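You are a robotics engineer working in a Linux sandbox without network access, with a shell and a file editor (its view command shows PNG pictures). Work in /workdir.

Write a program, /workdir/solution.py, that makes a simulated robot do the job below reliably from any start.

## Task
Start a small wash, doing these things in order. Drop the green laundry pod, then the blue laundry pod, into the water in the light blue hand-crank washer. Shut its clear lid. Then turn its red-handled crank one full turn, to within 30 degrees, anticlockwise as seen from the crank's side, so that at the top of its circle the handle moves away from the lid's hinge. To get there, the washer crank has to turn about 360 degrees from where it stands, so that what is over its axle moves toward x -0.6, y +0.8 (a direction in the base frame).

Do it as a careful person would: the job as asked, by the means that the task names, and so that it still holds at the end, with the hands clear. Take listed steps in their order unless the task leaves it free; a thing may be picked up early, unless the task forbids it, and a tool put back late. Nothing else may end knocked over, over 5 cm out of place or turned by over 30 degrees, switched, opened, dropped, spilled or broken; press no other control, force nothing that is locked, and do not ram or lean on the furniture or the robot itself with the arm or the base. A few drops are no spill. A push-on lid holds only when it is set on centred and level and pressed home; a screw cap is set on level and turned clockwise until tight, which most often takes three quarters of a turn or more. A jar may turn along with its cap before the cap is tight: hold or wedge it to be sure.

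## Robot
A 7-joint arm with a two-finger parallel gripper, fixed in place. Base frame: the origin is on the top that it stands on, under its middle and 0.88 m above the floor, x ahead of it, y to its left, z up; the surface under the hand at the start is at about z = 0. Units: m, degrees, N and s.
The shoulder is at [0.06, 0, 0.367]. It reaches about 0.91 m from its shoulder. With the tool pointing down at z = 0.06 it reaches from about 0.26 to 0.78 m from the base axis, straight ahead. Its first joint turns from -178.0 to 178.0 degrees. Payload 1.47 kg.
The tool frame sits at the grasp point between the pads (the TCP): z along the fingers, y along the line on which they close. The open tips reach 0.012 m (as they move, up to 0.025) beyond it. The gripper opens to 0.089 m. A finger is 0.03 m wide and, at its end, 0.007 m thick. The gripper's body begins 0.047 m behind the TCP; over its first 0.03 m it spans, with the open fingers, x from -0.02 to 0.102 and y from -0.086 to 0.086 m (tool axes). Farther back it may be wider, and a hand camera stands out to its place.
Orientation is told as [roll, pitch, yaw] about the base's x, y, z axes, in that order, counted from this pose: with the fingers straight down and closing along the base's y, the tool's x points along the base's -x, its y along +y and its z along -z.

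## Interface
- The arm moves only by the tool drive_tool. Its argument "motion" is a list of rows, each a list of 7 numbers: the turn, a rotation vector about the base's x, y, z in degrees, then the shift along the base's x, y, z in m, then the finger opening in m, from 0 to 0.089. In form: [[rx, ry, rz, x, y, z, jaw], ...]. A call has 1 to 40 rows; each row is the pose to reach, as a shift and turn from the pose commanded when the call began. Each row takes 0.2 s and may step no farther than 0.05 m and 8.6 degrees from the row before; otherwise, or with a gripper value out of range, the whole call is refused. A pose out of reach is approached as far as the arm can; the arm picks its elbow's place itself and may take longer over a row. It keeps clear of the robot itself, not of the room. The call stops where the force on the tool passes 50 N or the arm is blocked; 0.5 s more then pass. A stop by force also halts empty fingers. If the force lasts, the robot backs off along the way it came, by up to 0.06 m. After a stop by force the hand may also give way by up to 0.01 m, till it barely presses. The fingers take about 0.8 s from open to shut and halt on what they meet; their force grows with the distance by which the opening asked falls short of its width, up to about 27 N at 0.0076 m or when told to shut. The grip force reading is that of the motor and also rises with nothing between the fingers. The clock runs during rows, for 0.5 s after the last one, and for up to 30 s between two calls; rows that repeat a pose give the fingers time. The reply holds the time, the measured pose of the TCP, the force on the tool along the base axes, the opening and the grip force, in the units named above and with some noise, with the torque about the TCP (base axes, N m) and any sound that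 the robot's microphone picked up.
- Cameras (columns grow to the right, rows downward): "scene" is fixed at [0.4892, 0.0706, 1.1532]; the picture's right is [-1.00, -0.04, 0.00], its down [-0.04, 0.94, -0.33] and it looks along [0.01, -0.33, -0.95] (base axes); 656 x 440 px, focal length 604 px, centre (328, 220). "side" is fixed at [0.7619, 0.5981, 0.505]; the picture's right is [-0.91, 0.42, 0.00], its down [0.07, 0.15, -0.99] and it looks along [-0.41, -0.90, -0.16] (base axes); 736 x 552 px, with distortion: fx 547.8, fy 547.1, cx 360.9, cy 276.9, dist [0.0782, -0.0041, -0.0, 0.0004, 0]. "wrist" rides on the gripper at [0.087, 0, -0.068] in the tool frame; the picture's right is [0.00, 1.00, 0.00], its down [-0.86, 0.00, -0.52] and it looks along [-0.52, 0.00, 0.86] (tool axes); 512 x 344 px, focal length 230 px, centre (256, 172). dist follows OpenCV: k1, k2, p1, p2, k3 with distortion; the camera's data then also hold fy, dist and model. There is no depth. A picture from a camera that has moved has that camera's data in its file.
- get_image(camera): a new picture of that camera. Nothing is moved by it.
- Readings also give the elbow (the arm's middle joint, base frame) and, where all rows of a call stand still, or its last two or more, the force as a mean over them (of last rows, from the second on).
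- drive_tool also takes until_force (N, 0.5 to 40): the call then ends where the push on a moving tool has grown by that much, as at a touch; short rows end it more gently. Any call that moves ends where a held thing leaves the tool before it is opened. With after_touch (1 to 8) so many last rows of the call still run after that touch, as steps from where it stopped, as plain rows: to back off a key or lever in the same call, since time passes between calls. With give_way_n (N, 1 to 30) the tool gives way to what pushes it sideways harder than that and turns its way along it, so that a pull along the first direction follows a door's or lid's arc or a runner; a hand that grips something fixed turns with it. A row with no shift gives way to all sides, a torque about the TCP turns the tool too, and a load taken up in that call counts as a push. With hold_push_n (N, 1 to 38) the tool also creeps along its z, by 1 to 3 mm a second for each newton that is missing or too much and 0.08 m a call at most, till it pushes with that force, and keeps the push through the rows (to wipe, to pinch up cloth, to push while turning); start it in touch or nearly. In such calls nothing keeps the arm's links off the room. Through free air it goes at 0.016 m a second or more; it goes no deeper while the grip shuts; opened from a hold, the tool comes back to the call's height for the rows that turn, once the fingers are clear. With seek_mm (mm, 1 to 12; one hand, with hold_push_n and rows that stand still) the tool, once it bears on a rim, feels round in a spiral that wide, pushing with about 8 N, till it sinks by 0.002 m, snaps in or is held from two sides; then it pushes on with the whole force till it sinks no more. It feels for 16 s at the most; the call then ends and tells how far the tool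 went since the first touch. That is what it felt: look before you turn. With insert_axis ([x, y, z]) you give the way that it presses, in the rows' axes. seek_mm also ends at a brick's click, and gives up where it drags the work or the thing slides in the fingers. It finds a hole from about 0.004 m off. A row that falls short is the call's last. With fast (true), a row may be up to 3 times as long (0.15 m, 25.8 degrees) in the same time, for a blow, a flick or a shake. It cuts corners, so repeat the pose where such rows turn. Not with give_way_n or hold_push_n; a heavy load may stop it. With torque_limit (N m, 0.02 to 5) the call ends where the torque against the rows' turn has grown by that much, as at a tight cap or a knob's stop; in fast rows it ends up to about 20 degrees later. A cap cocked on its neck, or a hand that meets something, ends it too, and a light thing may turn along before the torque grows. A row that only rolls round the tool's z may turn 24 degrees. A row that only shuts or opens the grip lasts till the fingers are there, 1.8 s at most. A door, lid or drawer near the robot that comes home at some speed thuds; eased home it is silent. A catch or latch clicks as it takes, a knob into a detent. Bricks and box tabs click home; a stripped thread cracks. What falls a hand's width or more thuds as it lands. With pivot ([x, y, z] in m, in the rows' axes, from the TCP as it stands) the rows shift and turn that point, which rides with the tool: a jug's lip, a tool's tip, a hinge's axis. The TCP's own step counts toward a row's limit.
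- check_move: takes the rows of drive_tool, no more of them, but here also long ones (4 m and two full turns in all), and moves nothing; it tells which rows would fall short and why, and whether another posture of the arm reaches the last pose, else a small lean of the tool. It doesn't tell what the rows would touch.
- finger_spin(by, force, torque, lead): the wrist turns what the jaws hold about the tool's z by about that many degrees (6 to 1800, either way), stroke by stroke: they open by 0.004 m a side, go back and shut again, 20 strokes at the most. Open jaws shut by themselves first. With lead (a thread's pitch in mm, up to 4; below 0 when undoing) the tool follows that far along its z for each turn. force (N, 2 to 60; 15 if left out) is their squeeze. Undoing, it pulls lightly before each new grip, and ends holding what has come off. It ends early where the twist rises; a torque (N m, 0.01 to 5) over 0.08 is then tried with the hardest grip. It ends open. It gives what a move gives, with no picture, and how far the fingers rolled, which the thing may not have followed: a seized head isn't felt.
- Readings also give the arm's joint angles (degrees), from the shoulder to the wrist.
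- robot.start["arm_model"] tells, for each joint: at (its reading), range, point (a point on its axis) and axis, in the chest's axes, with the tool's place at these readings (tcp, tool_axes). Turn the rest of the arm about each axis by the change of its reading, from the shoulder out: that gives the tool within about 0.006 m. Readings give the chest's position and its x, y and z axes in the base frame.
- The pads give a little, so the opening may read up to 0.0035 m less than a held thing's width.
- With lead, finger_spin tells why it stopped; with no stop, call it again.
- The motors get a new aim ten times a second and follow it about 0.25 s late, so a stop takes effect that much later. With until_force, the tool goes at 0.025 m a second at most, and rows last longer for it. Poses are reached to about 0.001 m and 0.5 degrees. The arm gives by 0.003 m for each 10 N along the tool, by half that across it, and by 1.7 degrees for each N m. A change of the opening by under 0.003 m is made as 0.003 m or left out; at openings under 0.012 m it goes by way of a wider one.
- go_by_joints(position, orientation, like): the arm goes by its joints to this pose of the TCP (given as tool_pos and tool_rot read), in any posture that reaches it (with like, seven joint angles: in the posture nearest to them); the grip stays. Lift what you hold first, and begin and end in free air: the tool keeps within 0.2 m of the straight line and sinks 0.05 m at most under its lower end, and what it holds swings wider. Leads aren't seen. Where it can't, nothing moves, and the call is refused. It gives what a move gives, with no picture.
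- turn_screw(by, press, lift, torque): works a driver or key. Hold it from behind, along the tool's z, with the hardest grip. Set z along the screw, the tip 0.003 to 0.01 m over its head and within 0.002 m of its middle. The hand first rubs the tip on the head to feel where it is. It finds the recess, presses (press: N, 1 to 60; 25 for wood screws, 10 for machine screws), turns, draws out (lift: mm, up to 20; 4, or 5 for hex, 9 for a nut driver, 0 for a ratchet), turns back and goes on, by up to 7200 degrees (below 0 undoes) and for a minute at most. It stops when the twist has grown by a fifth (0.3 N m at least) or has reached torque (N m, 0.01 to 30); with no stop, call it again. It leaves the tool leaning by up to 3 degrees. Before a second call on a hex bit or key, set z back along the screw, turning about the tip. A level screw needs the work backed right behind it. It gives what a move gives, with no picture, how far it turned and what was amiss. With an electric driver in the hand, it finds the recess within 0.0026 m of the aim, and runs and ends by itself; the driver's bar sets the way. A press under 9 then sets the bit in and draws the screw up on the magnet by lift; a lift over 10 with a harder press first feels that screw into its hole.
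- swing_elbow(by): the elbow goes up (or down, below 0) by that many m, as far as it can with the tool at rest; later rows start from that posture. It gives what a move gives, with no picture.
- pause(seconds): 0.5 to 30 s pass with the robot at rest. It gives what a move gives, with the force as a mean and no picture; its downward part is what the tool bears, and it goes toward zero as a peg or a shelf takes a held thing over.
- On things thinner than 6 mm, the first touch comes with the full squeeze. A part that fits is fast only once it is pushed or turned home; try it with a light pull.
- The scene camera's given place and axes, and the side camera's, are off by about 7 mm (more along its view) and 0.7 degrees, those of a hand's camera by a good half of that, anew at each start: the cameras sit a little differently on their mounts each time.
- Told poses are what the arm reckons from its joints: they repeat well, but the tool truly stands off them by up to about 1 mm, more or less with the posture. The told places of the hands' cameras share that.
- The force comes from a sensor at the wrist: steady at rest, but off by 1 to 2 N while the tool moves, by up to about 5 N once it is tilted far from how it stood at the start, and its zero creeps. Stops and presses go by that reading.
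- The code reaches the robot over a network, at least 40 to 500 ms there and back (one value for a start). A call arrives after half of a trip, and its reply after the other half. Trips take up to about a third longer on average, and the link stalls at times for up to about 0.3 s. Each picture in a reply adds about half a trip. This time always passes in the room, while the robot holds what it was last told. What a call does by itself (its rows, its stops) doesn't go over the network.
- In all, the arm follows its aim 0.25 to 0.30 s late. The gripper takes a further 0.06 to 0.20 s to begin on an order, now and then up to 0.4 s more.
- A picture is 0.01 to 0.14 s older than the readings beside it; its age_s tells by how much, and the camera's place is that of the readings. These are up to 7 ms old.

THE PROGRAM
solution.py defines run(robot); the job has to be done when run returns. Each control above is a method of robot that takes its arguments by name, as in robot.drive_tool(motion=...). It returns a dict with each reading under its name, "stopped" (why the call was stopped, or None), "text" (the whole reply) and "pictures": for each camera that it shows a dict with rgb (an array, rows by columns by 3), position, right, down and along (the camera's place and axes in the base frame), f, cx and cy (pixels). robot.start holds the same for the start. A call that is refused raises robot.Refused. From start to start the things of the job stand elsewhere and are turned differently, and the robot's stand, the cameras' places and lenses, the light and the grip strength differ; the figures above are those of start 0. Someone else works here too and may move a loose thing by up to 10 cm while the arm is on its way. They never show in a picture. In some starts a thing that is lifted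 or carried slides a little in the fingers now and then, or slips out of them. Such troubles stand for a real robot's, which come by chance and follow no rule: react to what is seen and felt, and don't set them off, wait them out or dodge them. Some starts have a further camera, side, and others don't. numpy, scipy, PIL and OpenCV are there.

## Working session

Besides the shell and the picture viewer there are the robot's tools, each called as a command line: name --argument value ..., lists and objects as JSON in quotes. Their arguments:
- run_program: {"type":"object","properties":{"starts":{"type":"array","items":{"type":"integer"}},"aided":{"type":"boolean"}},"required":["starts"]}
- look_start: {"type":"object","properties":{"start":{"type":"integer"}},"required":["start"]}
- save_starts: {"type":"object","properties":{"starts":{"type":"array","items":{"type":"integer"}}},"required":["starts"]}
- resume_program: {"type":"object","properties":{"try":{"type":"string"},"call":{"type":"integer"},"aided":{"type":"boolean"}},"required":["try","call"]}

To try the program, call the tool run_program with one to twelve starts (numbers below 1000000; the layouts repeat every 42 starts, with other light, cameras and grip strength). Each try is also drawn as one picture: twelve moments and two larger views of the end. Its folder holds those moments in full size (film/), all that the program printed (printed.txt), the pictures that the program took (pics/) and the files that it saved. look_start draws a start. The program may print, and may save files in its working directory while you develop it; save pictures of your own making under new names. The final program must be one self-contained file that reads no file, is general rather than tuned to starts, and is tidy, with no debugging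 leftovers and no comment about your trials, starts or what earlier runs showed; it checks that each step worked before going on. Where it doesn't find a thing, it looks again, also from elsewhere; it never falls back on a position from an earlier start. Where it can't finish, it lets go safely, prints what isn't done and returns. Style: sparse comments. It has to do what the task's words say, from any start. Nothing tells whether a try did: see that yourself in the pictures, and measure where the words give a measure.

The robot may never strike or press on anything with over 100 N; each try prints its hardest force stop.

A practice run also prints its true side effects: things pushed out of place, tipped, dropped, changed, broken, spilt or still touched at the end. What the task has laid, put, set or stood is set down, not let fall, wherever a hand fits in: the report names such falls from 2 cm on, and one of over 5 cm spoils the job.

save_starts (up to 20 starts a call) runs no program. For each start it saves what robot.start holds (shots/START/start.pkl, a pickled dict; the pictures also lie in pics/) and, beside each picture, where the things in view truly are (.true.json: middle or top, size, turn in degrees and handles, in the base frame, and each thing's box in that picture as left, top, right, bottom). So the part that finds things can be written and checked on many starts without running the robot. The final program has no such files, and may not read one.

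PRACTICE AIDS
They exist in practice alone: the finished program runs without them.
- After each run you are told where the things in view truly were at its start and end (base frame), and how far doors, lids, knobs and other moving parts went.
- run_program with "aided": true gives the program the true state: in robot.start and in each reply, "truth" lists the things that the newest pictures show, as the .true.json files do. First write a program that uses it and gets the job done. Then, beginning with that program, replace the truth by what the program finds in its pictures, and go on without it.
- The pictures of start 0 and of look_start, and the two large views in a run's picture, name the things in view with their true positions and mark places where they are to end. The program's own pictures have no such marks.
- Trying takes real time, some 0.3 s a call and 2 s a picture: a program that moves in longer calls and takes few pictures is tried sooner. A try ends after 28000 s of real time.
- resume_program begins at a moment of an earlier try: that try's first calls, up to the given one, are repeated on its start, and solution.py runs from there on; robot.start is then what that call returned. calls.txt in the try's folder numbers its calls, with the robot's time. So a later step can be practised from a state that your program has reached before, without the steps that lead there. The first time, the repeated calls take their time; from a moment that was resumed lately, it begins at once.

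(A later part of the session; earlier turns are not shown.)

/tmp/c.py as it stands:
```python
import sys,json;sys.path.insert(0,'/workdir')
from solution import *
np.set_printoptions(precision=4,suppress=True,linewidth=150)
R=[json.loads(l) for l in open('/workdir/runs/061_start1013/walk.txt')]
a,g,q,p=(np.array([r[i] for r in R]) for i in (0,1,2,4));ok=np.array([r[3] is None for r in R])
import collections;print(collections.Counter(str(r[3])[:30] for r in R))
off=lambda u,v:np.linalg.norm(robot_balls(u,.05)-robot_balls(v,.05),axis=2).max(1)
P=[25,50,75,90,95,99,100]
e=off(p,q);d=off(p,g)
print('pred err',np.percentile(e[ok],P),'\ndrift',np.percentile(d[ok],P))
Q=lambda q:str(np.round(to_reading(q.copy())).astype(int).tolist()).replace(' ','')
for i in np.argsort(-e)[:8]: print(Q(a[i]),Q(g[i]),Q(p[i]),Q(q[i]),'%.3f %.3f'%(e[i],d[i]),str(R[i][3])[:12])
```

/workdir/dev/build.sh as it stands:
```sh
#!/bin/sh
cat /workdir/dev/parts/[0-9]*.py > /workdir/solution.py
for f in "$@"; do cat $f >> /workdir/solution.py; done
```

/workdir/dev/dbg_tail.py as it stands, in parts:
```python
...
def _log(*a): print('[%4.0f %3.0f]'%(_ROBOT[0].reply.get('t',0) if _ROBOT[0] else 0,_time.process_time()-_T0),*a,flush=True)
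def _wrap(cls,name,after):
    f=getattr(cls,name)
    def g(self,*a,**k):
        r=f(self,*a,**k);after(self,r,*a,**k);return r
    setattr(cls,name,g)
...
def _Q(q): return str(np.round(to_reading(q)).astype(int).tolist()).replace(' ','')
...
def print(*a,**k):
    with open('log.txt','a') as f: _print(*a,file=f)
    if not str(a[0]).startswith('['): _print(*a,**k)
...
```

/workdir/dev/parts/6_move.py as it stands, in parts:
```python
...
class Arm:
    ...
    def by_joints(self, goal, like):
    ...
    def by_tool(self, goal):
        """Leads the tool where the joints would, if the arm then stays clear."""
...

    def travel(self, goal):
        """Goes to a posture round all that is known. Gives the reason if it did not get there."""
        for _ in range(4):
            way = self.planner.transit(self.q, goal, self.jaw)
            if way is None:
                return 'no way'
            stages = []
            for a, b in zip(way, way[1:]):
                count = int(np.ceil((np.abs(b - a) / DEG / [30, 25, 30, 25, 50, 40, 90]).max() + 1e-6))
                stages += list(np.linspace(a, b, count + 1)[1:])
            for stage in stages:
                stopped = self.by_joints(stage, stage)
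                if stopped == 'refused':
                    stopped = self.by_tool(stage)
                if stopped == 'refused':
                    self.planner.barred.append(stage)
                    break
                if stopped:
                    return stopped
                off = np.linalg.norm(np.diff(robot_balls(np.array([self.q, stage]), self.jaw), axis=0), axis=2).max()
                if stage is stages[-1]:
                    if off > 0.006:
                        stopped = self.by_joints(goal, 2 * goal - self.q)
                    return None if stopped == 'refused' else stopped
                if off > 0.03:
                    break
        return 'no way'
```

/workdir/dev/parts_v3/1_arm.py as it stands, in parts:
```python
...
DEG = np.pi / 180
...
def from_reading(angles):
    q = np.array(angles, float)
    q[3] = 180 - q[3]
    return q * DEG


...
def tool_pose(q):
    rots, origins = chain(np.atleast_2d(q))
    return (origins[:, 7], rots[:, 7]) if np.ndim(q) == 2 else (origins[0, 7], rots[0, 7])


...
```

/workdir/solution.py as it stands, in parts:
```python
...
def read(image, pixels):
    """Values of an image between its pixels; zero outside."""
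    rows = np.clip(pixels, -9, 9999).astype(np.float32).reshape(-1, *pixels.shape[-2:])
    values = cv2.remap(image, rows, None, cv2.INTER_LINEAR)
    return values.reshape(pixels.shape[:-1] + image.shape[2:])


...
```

```bash
cd /workdir/dev; cat >> /tmp/c.py <<'E'
print()
e[~ok]=0
for i in np.argsort(-e)[:7]: print(Q(a[i]),Q(g[i]),Q(p[i]),Q(q[i]),'%.3f %.3f'%(e[i],d[i]))
L=[[41,-57,10,62,9,12,-54],[-17,69,4,41,120,85,-52],[-39,75,3,65,140,89,121],[-57,-16,33,147,50,8,-99],[-26,11,6,163,53,-10,-94],[-20,-2,-8,146,40,-15,-57],[-12,18,5,158,88,-9,-94],[-41,-8,21,141,87,10,-116],[121,40,-72,136,15,100,71],[112,55,-40,66,13,139,133],[-22,65,0,66,121,94,123],[113,51,-43,79,-19,73,81],[112,48,-41,70,2,84,94],[115,48,-59,90,13,42,109],[-22,60,21,61,101,95,58],[-26,47,30,88,100,95,102],[-74,58,32,62,121,82,-20]]
print([round(float(tool_pose(from_reading(x))[1][2,2]),2) for x in L])
R=[json.loads(l) for l in open('/workdir/runs/060_start1013/walk.txt')]
print([(round(float(tool_pose(np.array(r[0]))[1][2,2]),2),round(float(tool_pose(np.array(r[1]))[1][2,2]),2)) for r in R if r[3]=='refused' or np.abs(np.array(r[1])-r[2]).max()>.4])
U=np.array([[tool_pose(np.array(r[k]))[1][2,2] for k in (0,1)] for r in R]);bad=np.array([r[3]=='refused' or np.abs(np.array(r[1])-r[2]).max()>.4 for r in R])
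dt=(np.arccos(-U[:,1])-np.arccos(-U[:,0]))/DEG
print(dt[bad].round(),np.percentile(dt[~bad],[50,75,90,95,100]).round())
E
OMP_NUM_THREADS=1 python3 /tmp/c.py | tail -n +13
```

```text
[107,-30,-68,130,87,13,-50] [95,-13,-49,113,101,-23,-120] [104,-16,-55,114,96,-26,-118] [19,-12,16,129,46,-7,-57] 0.112 0.018
[53,58,56,46,45,5,-99] [73,40,57,45,86,-26,-100] [77,33,38,52,88,-19,-87] [87,29,17,59,82,-13,-68] 0.034 0.041
[59,40,20,45,-156,99,-45] [69,41,10,63,-160,112,-22] [64,42,18,63,-166,113,-25] [71,41,6,62,-157,111,-22] 0.025 0.018
[45,20,36,123,-67,-34,127] [35,32,52,137,-22,-43,160] [41,29,44,136,-26,-44,167] [36,31,51,137,-23,-43,161] 0.018 0.020
[72,46,10,44,-156,85,-117] [53,29,0,52,-160,90,-28] [47,29,12,53,-166,91,-31] [53,29,1,52,-160,90,-28] 0.016 0.018
[79,66,60,67,-140,94,115] [67,56,45,55,-160,110,132] [68,56,44,55,-159,110,132] [70,54,38,55,-153,109,134] 0.016 0.002
[89,46,36,54,36,-32,-126] [77,45,12,73,14,-15,-146] [77,45,13,73,19,-15,-151] [77,45,12,73,13,-15,-145] 0.011 0.009
[0.94, 0.49, 0.51, -0.75, -0.97, -0.67, -0.99, -0.69, -0.41, -0.32, 0.43, -0.62, -0.86, -0.82, 0.5, 0.53, 0.74]
[(0.63, 0.86), (0.39, 0.93), (0.31, 0.93), (0.02, 0.11), (0.11, 0.23), (0.47, 0.87), (0.04, 0.37), (0.51, 0.88), (-0.44, 0.06), (0.42, 0.74)]
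[20. 45. 51.  6.  7. 32. 20. 31. 29. 23.] [-1. 16. 31. 38. 60.]
```

```bash
cd /workdir/dev; python3 - <<'E'
def sub(f,a,b):
    p='parts/'+f; s=open(p).read(); assert s.count(a)==1,(f,a,s.count(a)); open(p,'w').write(s.replace(a,b))
sub('6_move.py',"""    def travel(self, goal):
""",'''    def to_stage(self, stage):
        """A tool that will point level or upward is led there first, as the joints might take another posture."""
        if tool_pose(stage)[1][2, 2] > -0.1 and (stopped := self.by_tool(stage)) not in (None, 'refused'):
            return stopped
        stopped = self.by_joints(stage, stage)
        return self.by_tool(stage) if stopped == 'refused' else stopped

    def travel(self, goal):
''')
sub('6_move.py',"""                stopped = self.by_joints(stage, stage)
                if stopped == 'refused':
                    stopped = self.by_tool(stage)
                if stopped == 'refused':
""","""                stopped = self.to_stage(stage)
                if stopped == 'refused':
""")
s=open('dbg_tail.py').read()
s+="_wrap(Arm,'by_tool',lambda s,r,g:_log('   tool',r,_Q(g),'dev %.0f'%(np.abs(s.q-g).max()/DEG)))\n"
open('dbg_tail.py','w').write(s)
E
./build.sh dbg_tail.py; python3 -c "import ast;ast.parse(open('/workdir/solution.py').read())"
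```

```text
(no output)
```

run_program --starts '[1055,1025,1026,1028,1030,1031,1032,1033,1034,1035]'

```text
start 1055: the program ran to its end; ended at 420 s after 197 calls; force stops 0; side effects: none; picture: runs/062_start1055/film.png
truly, at the start (base frame, m): laundry pod middle [0.215, 0.044, 0.009], turned -152.0 degrees; hand-crank washer middle [0.661, 0.006, 0.109], turned -84.0 degrees; laundry pod middle [0.275, -0.212, 0.009], turned 101.0 degrees; hand-crank washer lid middle [0.74, 0.017, 0.333], turned to 74.7 degrees (shut 0.0, open 100.0); washer crank middle [0.668, -0.155, 0.201], turned to -0.0 degrees (shut 0.0, open 360.0); floor cleaner bottle middle [0.09, -0.309, 0.709], turned 172.0 degrees; drain cleaner bottle middle [-0.004, -0.309, 0.699], turned 179.0 degrees; drain cleaner bottle middle [-0.004, -0.38, 0.699], turned -178.0 degrees; detergent dispenser pump middle [0.21, -0.342, 0.22], slid to -0.0 (shut 0.0, open 0.014)
truly, at the end (base frame, m): laundry pod middle [0.723, -0.016, 0.103], turned 153.0 degrees; hand-crank washer middle [0.661, 0.006, 0.109], turned -84.0 degrees; laundry pod middle [0.599, -0.043, 0.103], turned 29.0 degrees; hand-crank washer lid middle [0.65, 0.007, 0.218], turned to -0.0 degrees (shut 0.0, open 100.0); washer crank middle [0.675, -0.154, 0.201], turned to 352.5 degrees (shut 0.0, open 360.0); dryer sheet box middle [0.722, -0.305, 0.635], turned -179.0 degrees; colour sheet box middle [0.722, -0.37, 0.635], turned -178.0 degrees; salt block middle [0.864, -0.313, 0.62], turned -177.0 degrees
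truly, parts that move: hand-crank washer lid turns from 0 (shut) to 100 (open) degrees: 74.7 at the start, -0 to 74.7 on the way, -0 at the end; washer crank turns from 0 (shut) to 360 (open) degrees: -0 at the start, -0 to 352.5 on the way, 352.5 at the end; detergent dispenser pump slides from 0 (shut) to 14 (open) mm: -0 at the start, -0 to -0 on the way, -0 at the end; top centre laundry drawer slides from 0 (shut) to 420 (open) mm: 0 at the start, 0 to 0 on the way, 0 at the end; right laundry drawer slides from 0 (shut) to 420 (open) mm: 0 at the start, 0 to 0 on the way, 0 at the end; spin dryer lid turns from 0 (shut) to 100 (open) degrees: -0 at the start, -0 to -0 on the way, -0 at the end; spin dryer power switch turns from 0 (shut) to 12 (open) degrees: -0 at the start, -0 to -0 on the way, -0 at the end; spin dryer drum turns from 0 (shut) to 360 (open) degrees: -0 at the start, -0 to -0 on the way, -0 at the end
Done: drop in the green pod
Done: drop in the blue pod
Done: shut the lid
Done: turn the crank

start 1025: the program ran to its end; ended at 286 s after 156 calls; force stops 0; side effects: none; picture: runs/062_start1025/film.png
truly, at the start (base frame, m): laundry pod middle [0.192, -0.146, 0.009], turned 119.0 degrees; hand-crank washer middle [0.379, -0.578, 0.109], turned 49.0 degrees; laundry pod middle [0.166, -0.389, 0.009], turned 53.0 degrees; hand-crank washer lid middle [0.317, -0.527, 0.333], turned to 74.7 degrees (shut 0.0, open 100.0); washer crank middle [0.492, -0.464, 0.201], turned to -0.0 degrees (shut 0.0, open 360.0)
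truly, at the end (base frame, m): laundry pod middle [0.449, -0.563, 0.103], turned 76.0 degrees; hand-crank washer middle [0.379, -0.578, 0.109], turned 49.0 degrees; laundry pod middle [0.328, -0.553, 0.103], turned 54.0 degrees; hand-crank washer lid middle [0.385, -0.587, 0.218], turned to -0.0 degrees (shut 0.0, open 100.0); washer crank middle [0.489, -0.461, 0.201], turned to 355.0 degrees (shut 0.0, open 360.0); dryer sheet box middle [0.295, -0.726, 0.635], turned 136.0 degrees; colour sheet box middle [0.249, -0.772, 0.635], turned 137.0 degrees; salt block middle [0.39, -0.832, 0.62], turned 138.0 degrees; colour sheet box middle [0.202, -0.819, 0.635], turned 133.0 degrees
truly, parts that move: hand-crank washer lid turns from 0 (shut) to 100 (open) degrees: 74.7 at the start, -0 to 74.7 on the way, -0 at the end; washer crank turns from 0 (shut) to 360 (open) degrees: -0 at the start, -0 to 355 on the way, 355 at the end; top centre laundry drawer slides from 0 (shut) to 420 (open) mm: 0 at the start, 0 to 0 on the way, 0 at the end; detergent dispenser pump slides from 0 (shut) to 14 (open) mm: -0 at the start, -0 to -0 on the way, -0 at the end; right laundry drawer slides from 0 (shut) to 420 (open) mm: 0 at the start, 0 to 0 on the way, 0 at the end; spin dryer lid turns from 0 (shut) to 100 (open) degrees: -0 at the start, -0 to -0 on the way, -0 at the end; spin dryer power switch turns from 0 (shut) to 12 (open) degrees: -0 at the start, -0 to -0 on the way, -0 at the end; spin dryer drum turns from 0 (shut) to 360 (open) degrees: -0 at the start, -0 to -0 on the way, -0 at the end
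Done: drop in the green pod
Done: drop in the blue pod
Done: shut the lid
Done: turn the crank

start 1026: the program ran to its end; ended at 416 s after 198 calls; force stops 0; side effects: none; picture: runs/062_start1026/film.png
truly, at the start (base frame, m): laundry pod middle [0.189, -0.132, 0.009], turned 160.0 degrees; hand-crank washer middle [0.343, -0.557, 0.109], turned -7.0 degrees; laundry pod middle [0.125, -0.231, 0.009], turned 61.0 degrees; hand-crank washer lid middle [0.35, -0.477, 0.333], turned to 74.7 degrees (shut 0.0, open 100.0); washer crank middle [0.501, -0.586, 0.201], turned to -0.0 degrees (shut 0.0, open 360.0); floor cleaner bottle middle [-0.19, -0.247, 0.709], turned 127.0 degrees; floor cleaner bottle middle [-0.24, -0.299, 0.709], turned 130.0 degrees; drain cleaner bottle middle [-0.256, -0.181, 0.699], turned 134.0 degrees; dryer sheet box middle [0.26, -0.691, 0.635], turned 136.0 degrees
truly, at the end (base frame, m): laundry pod middle [0.38, -0.591, 0.102], turned -58.0 degrees; hand-crank washer middle [0.342, -0.557, 0.109], turned -7.0 degrees; laundry pod middle [0.327, -0.584, 0.103], turned -155.0 degrees; hand-crank washer lid middle [0.339, -0.567, 0.218], turned to -0.0 degrees (shut 0.0, open 100.0); washer crank middle [0.501, -0.582, 0.201], turned to 356.1 degrees (shut 0.0, open 360.0); dryer sheet box middle [0.26, -0.691, 0.635], turned 136.0 degrees; salt block middle [0.355, -0.797, 0.62], turned 138.0 degrees; colour sheet box middle [0.213, -0.737, 0.635], turned 137.0 degrees; dryer sheet box middle [0.298, -0.847, 0.635], turned 139.0 degrees; colour sheet box middle [0.167, -0.783, 0.635], turned 133.0 degrees; washing soda box middle [0.463, -0.884, 0.655], turned 132.0 degrees; spin dryer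 lid middle [0.581, -0.918, 0.281], turned to -0.0 degrees (shut 0.0, open 100.0); salt block middle [0.409, -0.924, 0.62], turned 135.0 degrees
truly, parts that move: hand-crank washer lid turns from 0 (shut) to 100 (open) degrees: 74.7 at the start, -0 to 74.7 on the way, -0 at the end; washer crank turns from 0 (shut) to 360 (open) degrees: -0 at the start, -0.5 to 356.1 on the way, 356.1 at the end; top centre laundry drawer slides from 0 (shut) to 420 (open) mm: 0 at the start, 0 to 0 on the way, 0 at the end; detergent dispenser pump slides from 0 (shut) to 14 (open) mm: -0 at the start, -0 to -0 on the way, -0 at the end; right laundry drawer slides from 0 (shut) to 420 (open) mm: 0 at the start, 0 to 0 on the way, 0 at the end; spin dryer power switch turns from 0 (shut) to 12 (open) degrees: -0 at the start, -0 to -0 on the way, -0 at the end; spin dryer lid turns from 0 (shut) to 100 (open) degrees: -0 at the start, -0 to -0 on the way, -0 at the end; spin dryer drum turns from 0 (shut) to 360 (open) degrees: -0 at the start, -0 to -0 on the way, -0 at the end
Done: drop in the green pod
Done: drop in the blue pod
Done: shut the lid
Done: turn the crank

start 1028: the program ran to its end; ended at 310 s after 162 calls; force stops 0; side effects: none; picture: runs/062_start1028/film.png
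truly, at the start (base frame, m): laundry pod middle [0.312, -0.012, 0.009], turned 19.0 degrees; hand-crank washer middle [0.567, -0.12, 0.109], turned 148.0 degrees; laundry pod middle [0.256, -0.208, 0.009], turned -91.0 degrees; hand-crank washer lid middle [0.526, -0.189, 0.333], turned to 74.7 degrees (shut 0.0, open 100.0); washer crank middle [0.436, -0.026, 0.201], turned to -0.0 degrees (shut 0.0, open 360.0)
truly, at the end (base frame, m): laundry pod middle [0.595, -0.043, 0.102], turned 40.0 degrees; hand-crank washer middle [0.567, -0.12, 0.109], turned 148.0 degrees; laundry pod middle [0.502, -0.105, 0.103], turned 64.0 degrees; hand-crank washer lid middle [0.574, -0.112, 0.218], turned to -0.0 degrees (shut 0.0, open 100.0); washer crank middle [0.436, -0.027, 0.201], turned to 359.1 degrees (shut 0.0, open 360.0); dryer sheet box middle [0.722, -0.305, 0.635], turned -179.0 degrees; colour sheet box middle [0.722, -0.37, 0.635], turned -178.0 degrees; detergent dispenser pump middle [0.21, -0.342, 0.22], slid to -0.0 (shut 0.0, open 0.014)
truly, parts that move: hand-crank washer lid turns from 0 (shut) to 100 (open) degrees: 74.7 at the start, -0 to 74.7 on the way, -0 at the end; washer crank turns from 0 (shut) to 360 (open) degrees: -0 at the start, -0.1 to 359.1 on the way, 359.1 at the end; top centre laundry drawer slides from 0 (shut) to 420 (open) mm: 0 at the start, 0 to 0 on the way, 0 at the end; detergent dispenser pump slides from 0 (shut) to 14 (open) mm: -0 at the start, -0 to -0 on the way, -0 at the end
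Done: drop in the green pod
Done: drop in the blue pod
Done: shut the lid
Done: turn the crank

start 1030: the program ran to its end; ended at 268 s after 133 calls; force stops 0; side effects: none; picture: runs/062_start1030/film.png
truly, at the start (base frame, m): laundry pod middle [0.369, 0.05, 0.009], turned 53.0 degrees; hand-crank washer middle [0.665, -0.068, 0.109], turned 115.0 degrees; laundry pod middle [0.339, -0.016, 0.009], turned -106.0 degrees; hand-crank washer lid middle [0.593, -0.104, 0.333], turned to 74.7 degrees (shut 0.0, open 100.0); washer crank middle [0.607, 0.082, 0.201], turned to -0.0 degrees (shut 0.0, open 360.0)
truly, at the end (base frame, m): laundry pod middle [0.651, 0.0, 0.103], turned 56.0 degrees; hand-crank washer middle [0.665, -0.068, 0.109], turned 115.0 degrees; laundry pod middle [0.73, -0.016, 0.103], turned -134.0 degrees; hand-crank washer lid middle [0.676, -0.066, 0.218], turned to -0.0 degrees (shut 0.0, open 100.0); washer crank middle [0.604, 0.081, 0.201], turned to 357.0 degrees (shut 0.0, open 360.0); dryer sheet box middle [0.722, -0.305, 0.635], turned -179.0 degrees; salt block middle [0.864, -0.313, 0.62], turned -177.0 degrees; colour sheet box middle [0.722, -0.37, 0.635], turned -178.0 degrees
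truly, parts that move: hand-crank washer lid turns from 0 (shut) to 100 (open) degrees: 74.7 at the start, -0 to 74.7 on the way, -0 at the end; washer crank turns from 0 (shut) to 360 (open) degrees: -0 at the start, -0.1 to 357 on the way, 357 at the end; top centre laundry drawer slides from 0 (shut) to 420 (open) mm: 0 at the start, 0 to 0 on the way, 0 at the end; detergent dispenser pump slides from 0 (shut) to 14 (open) mm: -0 at the start, -0 to -0 on the way, -0 at the end; spin dryer power switch turns from 0 (shut) to 12 (open) degrees: -0 at the start, -0 to -0 on the way, -0 at the end; spin dryer lid turns from 0 (shut) to 100 (open) degrees: -0 at the start, -0 to -0 on the way, -0 at the end
Done: drop in the green pod
Done: drop in the blue pod
Done: shut the lid
Done: turn the crank

start 1031: the program ran to its end; ended at 387 s after 190 calls; force stops 0; side effects: none; picture: runs/062_start1031/film.png
truly, at the start (base frame, m): laundry pod middle [0.208, -0.022, 0.009], turned -10.0 degrees; hand-crank washer middle [0.709, -0.019, 0.109], turned 77.0 degrees; laundry pod middle [0.498, 0.044, 0.009], turned -43.0 degrees; hand-crank washer lid middle [0.63, -0.003, 0.333], turned to 74.7 degrees (shut 0.0, open 100.0); washer crank middle [0.754, 0.136, 0.201], turned to -0.0 degrees (shut 0.0, open 360.0)
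truly, at the end (base frame, m): laundry pod middle [0.701, -0.045, 0.103], turned -2.0 degrees; hand-crank washer middle [0.709, -0.018, 0.109], turned 77.0 degrees; laundry pod middle [0.768, -0.005, 0.103], turned 101.0 degrees; hand-crank washer lid middle [0.719, -0.023, 0.218], turned to -0.0 degrees (shut 0.0, open 100.0); washer crank middle [0.75, 0.137, 0.201], turned to 356.3 degrees (shut 0.0, open 360.0); dryer sheet box middle [0.722, -0.305, 0.635], turned -179.0 degrees; salt block middle [0.864, -0.313, 0.62], turned -177.0 degrees
truly, parts that move: hand-crank washer lid turns from 0 (shut) to 100 (open) degrees: 74.7 at the start, -0 to 74.7 on the way, -0 at the end; washer crank turns from 0 (shut) to 360 (open) degrees: -0 at the start, -0.1 to 356.3 on the way, 356.3 at the end; detergent dispenser pump slides from 0 (shut) to 14 (open) mm: -0 at the start, -0 to -0 on the way, -0 at the end; top centre laundry drawer slides from 0 (shut) to 420 (open) mm: 0 at the start, 0 to 0 on the way, 0 at the end; right laundry drawer slides from 0 (shut) to 420 (open) mm: 0 at the start, 0 to 0 on the way, 0 at the end; spin dryer lid turns from 0 (shut) to 100 (open) degrees: -0 at the start, -0 to -0 on the way, -0 at the end; spin dryer power switch turns from 0 (shut) to 12 (open) degrees: -0 at the start, -0 to -0 on the way, -0 at the end; spin dryer drum turns from 0 (shut) to 360 (open) degrees: -0 at the start, -0 to -0 on the way, -0 at the end
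Done: drop in the green pod
Done: drop in the blue pod
Done: shut the lid
Done: turn the crank

start 1032: the program ran to its end; ended at 351 s after 184 calls; force stops 0; side effects: none; picture: runs/062_start1032/film.png
truly, at the start (base frame, m): laundry pod middle [0.23, -0.21, 0.009], turned -136.0 degrees; hand-crank washer middle [0.691, -0.06, 0.109], turned 97.0 degrees; laundry pod middle [0.412, -0.034, 0.009], turned -42.0 degrees; hand-crank washer lid middle [0.612, -0.071, 0.333], turned to 74.7 degrees (shut 0.0, open 100.0); washer crank middle [0.682, 0.101, 0.201], turned to -0.0 degrees (shut 0.0, open 360.0)
truly, at the end (base frame, m): laundry pod middle [0.773, -0.071, 0.103], turned 120.0 degrees; hand-crank washer middle [0.691, -0.06, 0.109], turned 97.0 degrees; laundry pod middle [0.692, -0.068, 0.103], turned 30.0 degrees; hand-crank washer lid middle [0.702, -0.061, 0.218], turned to -0.0 degrees (shut 0.0, open 100.0); washer crank middle [0.679, 0.101, 0.201], turned to 356.6 degrees (shut 0.0, open 360.0); dryer sheet box middle [0.722, -0.305, 0.635], turned -179.0 degrees; salt block middle [0.864, -0.313, 0.62], turned -177.0 degrees; colour sheet box middle [0.722, -0.37, 0.635], turned -178.0 degrees
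truly, parts that move: hand-crank washer lid turns from 0 (shut) to 100 (open) degrees: 74.7 at the start, -0 to 74.7 on the way, -0 at the end; washer crank turns from 0 (shut) to 360 (open) degrees: -0 at the start, -0 to 356.6 on the way, 356.6 at the end; detergent dispenser pump slides from 0 (shut) to 14 (open) mm: -0 at the start, -0 to -0 on the way, -0 at the end; top centre laundry drawer slides from 0 (shut) to 420 (open) mm: 0 at the start, 0 to 0 on the way, 0 at the end; right laundry drawer slides from 0 (shut) to 420 (open) mm: 0 at the start, 0 to 0 on the way, 0 at the end; spin dryer power switch turns from 0 (shut) to 12 (open) degrees: -0 at the start, -0 to -0 on the way, -0 at the end; spin dryer lid turns from 0 (shut) to 100 (open) degrees: -0 at the start, -0 to -0 on the way, -0 at the end; spin dryer drum turns from 0 (shut) to 360 (open) degrees: -0 at the start, -0 to -0 on the way, -0 at the end
The green pod slipped from the fingers.
Done: drop in the green pod
Done: drop in the blue pod
Done: shut the lid
Done: turn the crank

start 1033: the program ran to its end; ended at 462 s after 216 calls; force stops 0; side effects: none; picture: runs/062_start1033/film.png
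truly, at the start (base frame, m): laundry pod middle [0.146, -0.322, 0.009], turned 9.0 degrees; hand-crank washer middle [0.288, -0.53, 0.109], turned -118.0 degrees; laundry pod middle [0.013, -0.238, 0.009], turned -143.0 degrees; hand-crank washer lid middle [0.36, -0.567, 0.333], turned to 74.7 degrees (shut 0.0, open 100.0); washer crank middle [0.203, -0.667, 0.201], turned to -0.0 degrees (shut 0.0, open 360.0)
truly, at the end (base frame, m): laundry pod middle [0.273, -0.452, 0.102], turned -174.0 degrees; hand-crank washer middle [0.288, -0.531, 0.109], turned -118.0 degrees; laundry pod middle [0.241, -0.583, 0.102], turned 74.0 degrees; hand-crank washer lid middle [0.28, -0.524, 0.218], turned to -0.0 degrees (shut 0.0, open 100.0); washer crank middle [0.208, -0.67, 0.201], turned to 354.1 degrees (shut 0.0, open 360.0); dryer sheet box middle [0.225, -0.656, 0.635], turned 136.0 degrees; colour sheet box middle [0.178, -0.701, 0.635], turned 137.0 degrees; salt block middle [0.319, -0.761, 0.62], turned 138.0 degrees; colour sheet box middle [0.132, -0.748, 0.635], turned 133.0 degrees; dryer sheet box middle [0.262, -0.812, 0.635], turned 139.0 degrees; salt block middle [0.374, -0.889, 0.62], turned 135.0 degrees; washing soda box middle [0.427, -0.848, 0.655], turned 132.0 degrees
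truly, parts that move: hand-crank washer lid turns from 0 (shut) to 100 (open) degrees: 74.7 at the start, -0 to 74.7 on the way, -0 at the end; washer crank turns from 0 (shut) to 360 (open) degrees: -0 at the start, -0 to 354.1 on the way, 354.1 at the end; detergent dispenser pump slides from 0 (shut) to 14 (open) mm: -0 at the start, -0 to -0 on the way, -0 at the end; spin dryer power switch turns from 0 (shut) to 12 (open) degrees: -0 at the start, -0 to -0 on the way, -0 at the end; spin dryer lid turns from 0 (shut) to 100 (open) degrees: -0 at the start, -0 to -0 on the way, -0 at the end; spin dryer drum turns from 0 (shut) to 360 (open) degrees: -0 at the start, -0 to -0 on the way, -0 at the end
Done: drop in the green pod
Done: drop in the blue pod
Done: shut the lid
Done: turn the crank

start 1034: the program ran to its end; ended at 321 s after 153 calls; force stops 0; side effects: none; picture: runs/062_start1034/film.png
truly, at the start (base frame, m): laundry pod middle [0.445, 0.011, 0.009], turned -147.0 degrees; hand-crank washer middle [0.69, -0.161, 0.109], turned 158.0 degrees; laundry pod middle [0.356, -0.051, 0.009], turned -33.0 degrees; hand-crank washer lid middle [0.662, -0.236, 0.333], turned to 74.7 degrees (shut 0.0, open 100.0); washer crank middle [0.545, -0.092, 0.201], turned to -0.0 degrees (shut 0.0, open 360.0); floor cleaner bottle middle [0.091, -0.332, 0.709], turned 175.0 degrees; floor cleaner bottle middle [0.09, -0.259, 0.709], turned 172.0 degrees; floor cleaner bottle cap middle [0.091, -0.332, 0.822], turned 175.0 degrees; drain cleaner bottle middle [-0.004, -0.259, 0.699], turned 179.0 degrees; drain cleaner bottle cap middle [-0.004, -0.33, 0.802], turned -178.0 degrees; toilet cleaner bottle middle [-0.096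, -0.262, 0.692], turned 171.0 degrees; toilet cleaner bottle cap middle [-0.092, -0.325, 0.787], turned -180.0 degrees; toilet cleaner bottle cap middle [-0.096, -0.262, 0.787], turned 171.0 degrees; detergent dispenser pump middle [0.21, -0.292, 0.22], slid to -0.0 (shut 0.0, open 0.014); limescale remover bottle middle [-0.188, -0.261, 0.704], turned 178.0 degrees; limescale remover bottle middle [-0.193, -0.333, 0.704], turned -168.0 degrees
truly, at the end (base frame, m): laundry pod middle [0.735, -0.095, 0.102], turned -161.0 degrees; hand-crank washer middle [0.69, -0.161, 0.109], turned 158.0 degrees; laundry pod middle [0.658, -0.189, 0.103], turned -125.0 degrees; hand-crank washer lid middle [0.696, -0.152, 0.218], turned to -0.0 degrees (shut 0.0, open 100.0); washer crank middle [0.544, -0.093, 0.201], turned to 358.6 degrees (shut 0.0, open 360.0); dryer sheet box middle [0.722, -0.255, 0.635], turned -179.0 degrees; colour sheet box middle [0.722, -0.32, 0.635], turned -178.0 degrees; salt block middle [0.864, -0.263, 0.62], turned -177.0 degrees; colour sheet box middle [0.722, -0.386, 0.635], turned 178.0 degrees; dryer sheet box middle [0.859, -0.339, 0.635], turned -176.0 degrees
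truly, parts that move: hand-crank washer lid turns from 0 (shut) to 100 (open) degrees: 74.7 at the start, -0 to 74.7 on the way, -0 at the end; washer crank turns from 0 (shut) to 360 (open) degrees: -0 at the start, -0 to 358.6 on the way, 358.6 at the end; detergent dispenser pump slides from 0 (shut) to 14 (open) mm: -0 at the start, -0 to -0 on the way, -0 at the end; top centre laundry drawer slides from 0 (shut) to 420 (open) mm: 0 at the start, 0 to 0 on the way, 0 at the end; spin dryer lid turns from 0 (shut) to 100 (open) degrees: -0 at the start, -0 to -0 on the way, -0 at the end; spin dryer drum turns from 0 (shut) to 360 (open) degrees: -0 at the start, -0 to -0 on the way, -0 at the end; right laundry drawer slides from 0 (shut) to 420 (open) mm: 0 at the start, 0 to 0 on the way, 0 at the end; spin dryer power switch turns from 0 (shut) to 12 (open) degrees: -0 at the start, -0 to -0 on the way, -0 at the end
Done: drop in the green pod
Done: drop in the blue pod
Done: shut the lid
Done: turn the crank

start 1035: the program ran to its end; ended at 386 s after 176 calls; force stops 0; side effects: none; picture: runs/062_start1035/film.png
truly, at the start (base frame, m): laundry pod middle [0.391, -0.534, 0.009], turned 98.0 degrees; hand-crank washer middle [0.235, -0.266, 0.109], turned -103.0 degrees; laundry pod middle [0.614, -0.488, 0.009], turned -27.0 degrees; hand-crank washer lid middle [0.314, -0.282, 0.333], turned to 74.7 degrees (shut 0.0, open 100.0); washer crank middle [0.19, -0.421, 0.201], turned to -0.0 degrees (shut 0.0, open 360.0); floor cleaner bottle middle [0.65, -0.284, 0.709], turned -53.0 degrees; floor cleaner bottle middle [0.7, -0.231, 0.709], turned -50.0 degrees; drain cleaner bottle middle [0.716, -0.35, 0.699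], turned -46.0 degrees; detergent dispenser pump middle [0.589, -0.175, 0.22], slid to -0.0 (shut 0.0, open 0.014)
truly, at the end (base frame, m): laundry pod middle [0.198, -0.299, 0.103], turned 119.0 degrees; hand-crank washer middle [0.235, -0.266, 0.109], turned -103.0 degrees; laundry pod middle [0.283, -0.216, 0.103], turned -39.0 degrees; hand-crank washer lid middle [0.226, -0.261, 0.218], turned to -0.0 degrees (shut 0.0, open 100.0); washer crank middle [0.192, -0.421, 0.201], turned to 357.3 degrees (shut 0.0, open 360.0); detergent dispenser pump middle [0.589, -0.175, 0.22], slid to -0.0 (shut 0.0, open 0.014)
truly, parts that move: hand-crank washer lid turns from 0 (shut) to 100 (open) degrees: 74.7 at the start, -0 to 74.7 on the way, -0 at the end; washer crank turns from 0 (shut) to 360 (open) degrees: -0 at the start, -0.1 to 357.3 on the way, 357.3 at the end; detergent dispenser pump slides from 0 (shut) to 14 (open) mm: -0 at the start, -0 to -0 on the way, -0 at the end; right laundry drawer slides from 0 (shut) to 420 (open) mm: 0 at the start, 0 to 0 on the way, 0 at the end; top centre laundry drawer slides from 0 (shut) to 420 (open) mm: 0 at the start, 0 to 0 on the way, 0 at the end
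Done: drop in the green pod
Done: drop in the blue pod
Done: shut the lid
Done: turn the crank
```

```bash
cd /workdir; grep -H -E "   tool|ODD|travel|go [^N]|dev [0-9]* [a-z]* (-|0\.[0-4])" runs/062*/log.txt | sed 's/runs.062_start//;s/.log.txt//' | cut -c1-130 | head -50
```

```text
1025:[ 201  23]    tool None [2,84,-25,57,-68,104,100] dev 12
1026:[ 230  42]    tool None [-10,59,-7,72,-100,80,51] dev 9
1026:[ 235  42]    tool None [-14,69,-20,72,-91,80,54] dev 8
1028:[ 101  13]    tool None [-9,-6,20,136,80,-69,26] dev 1
1028:[ 188  22]    tool None [70,24,2,166,-77,95,-8] dev 3
1030:[ 188  21]    tool None [63,62,-19,83,-61,103,148] dev 6
1031:[ 160  32]    tool None [-14,12,6,114,-62,-50,-81] dev 3
1031:[ 212  45]    tool None [43,55,-4,87,-95,84,53] dev 2
1032:[ 225  26]    tool None [43,81,-2,41,-78,111,-62] dev 5
1032:[ 229  26]    tool None [45,94,-5,39,-94,119,-88] dev 5
1032:[ 231  26]    tool None [45,95,-5,39,-95,120,-88] dev 0
1032:[ 276  31]    tool None [62,75,-31,78,-69,68,56] dev 1
1033:[ 340  60]    tool None [-52,40,-49,108,123,93,-33] dev 2
1034:[ 211  24]    tool None [33,28,-18,134,-64,104,-22] dev 4
1034:[ 214  24]    tool None [35,35,-9,149,-81,104,3] dev 5
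1034:[ 220  24]    tool None [41,40,-5,161,-111,110,37] dev 4
1034:[ 301  29]    tool None [60,51,-20,126,-67,103,44] dev 5
1034:[ 305  29]    tool None [51,45,-21,108,-52,108,69] dev 7
1034:[ 310  29]    tool None [43,41,-24,95,-42,111,95] dev 5
1055:[ 195  25]    tool None [0,25,-13,145,6,-74,62] dev 0
1055:[ 225  37]    tool None [17,1,-40,144,132,73,75] dev 9
1055:[ 247  37]    tool None [-2,42,-23,157,125,108,97] dev 6
1055:[ 365  58]    tool None [-51,69,11,79,87,120,88] dev 5
1055:[ 368  58]    tool None [-49,68,10,78,81,143,72] dev 8
1055:[ 371  58]    tool None [-47,71,12,65,79,143,60] dev 2
1055:[ 374  58]    tool None [-45,74,15,52,78,144,48] dev 2
1055:[ 379  58]    tool None [-25,62,41,47,53,111,96] dev 24
```

```bash
cd /workdir/dev; ./build.sh; rm -rf parts_v4; cp -r parts parts_v4; cp ../solution.py final_v4.py; tail -22 ../solution.py; grep -n -i -E "trial|debug|start [0-9]|earlier|open\(|layout" ../solution.py
```

```text
        if arm.jaw in (HANDLE_GRIP, HANDLE_CAGE):
            arm.grip(HANDLE_GAP)
        if self.world.carrying and not arm.travel(plan.postures[0]):
            arm.follow(plan.pos, plan.rot, until_force=6)
            arm.grip(POD_GAP)
            arm.follow(plan.pos[2::-1], plan.rot[2::-1])
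        self.world.carrying = False
        arm.gain_room()


def run(robot):
    job = Job(robot)
    steps = [('drop in the green pod', lambda: job.load('green')), ('drop in the blue pod', lambda: job.load('blue')),
             ('shut the lid', job.shut_lid), ('turn the crank', job.turn_crank)]
    try:
        job.survey()
        while steps:
            steps[0][1]()
            print('Done:', steps.pop(0)[0])
    except (Trouble, robot.Refused) as trouble:
        print(f'Stopped: {trouble}. Not done:', ', '.join(name for name, _ in steps))
        job.let_go()
```

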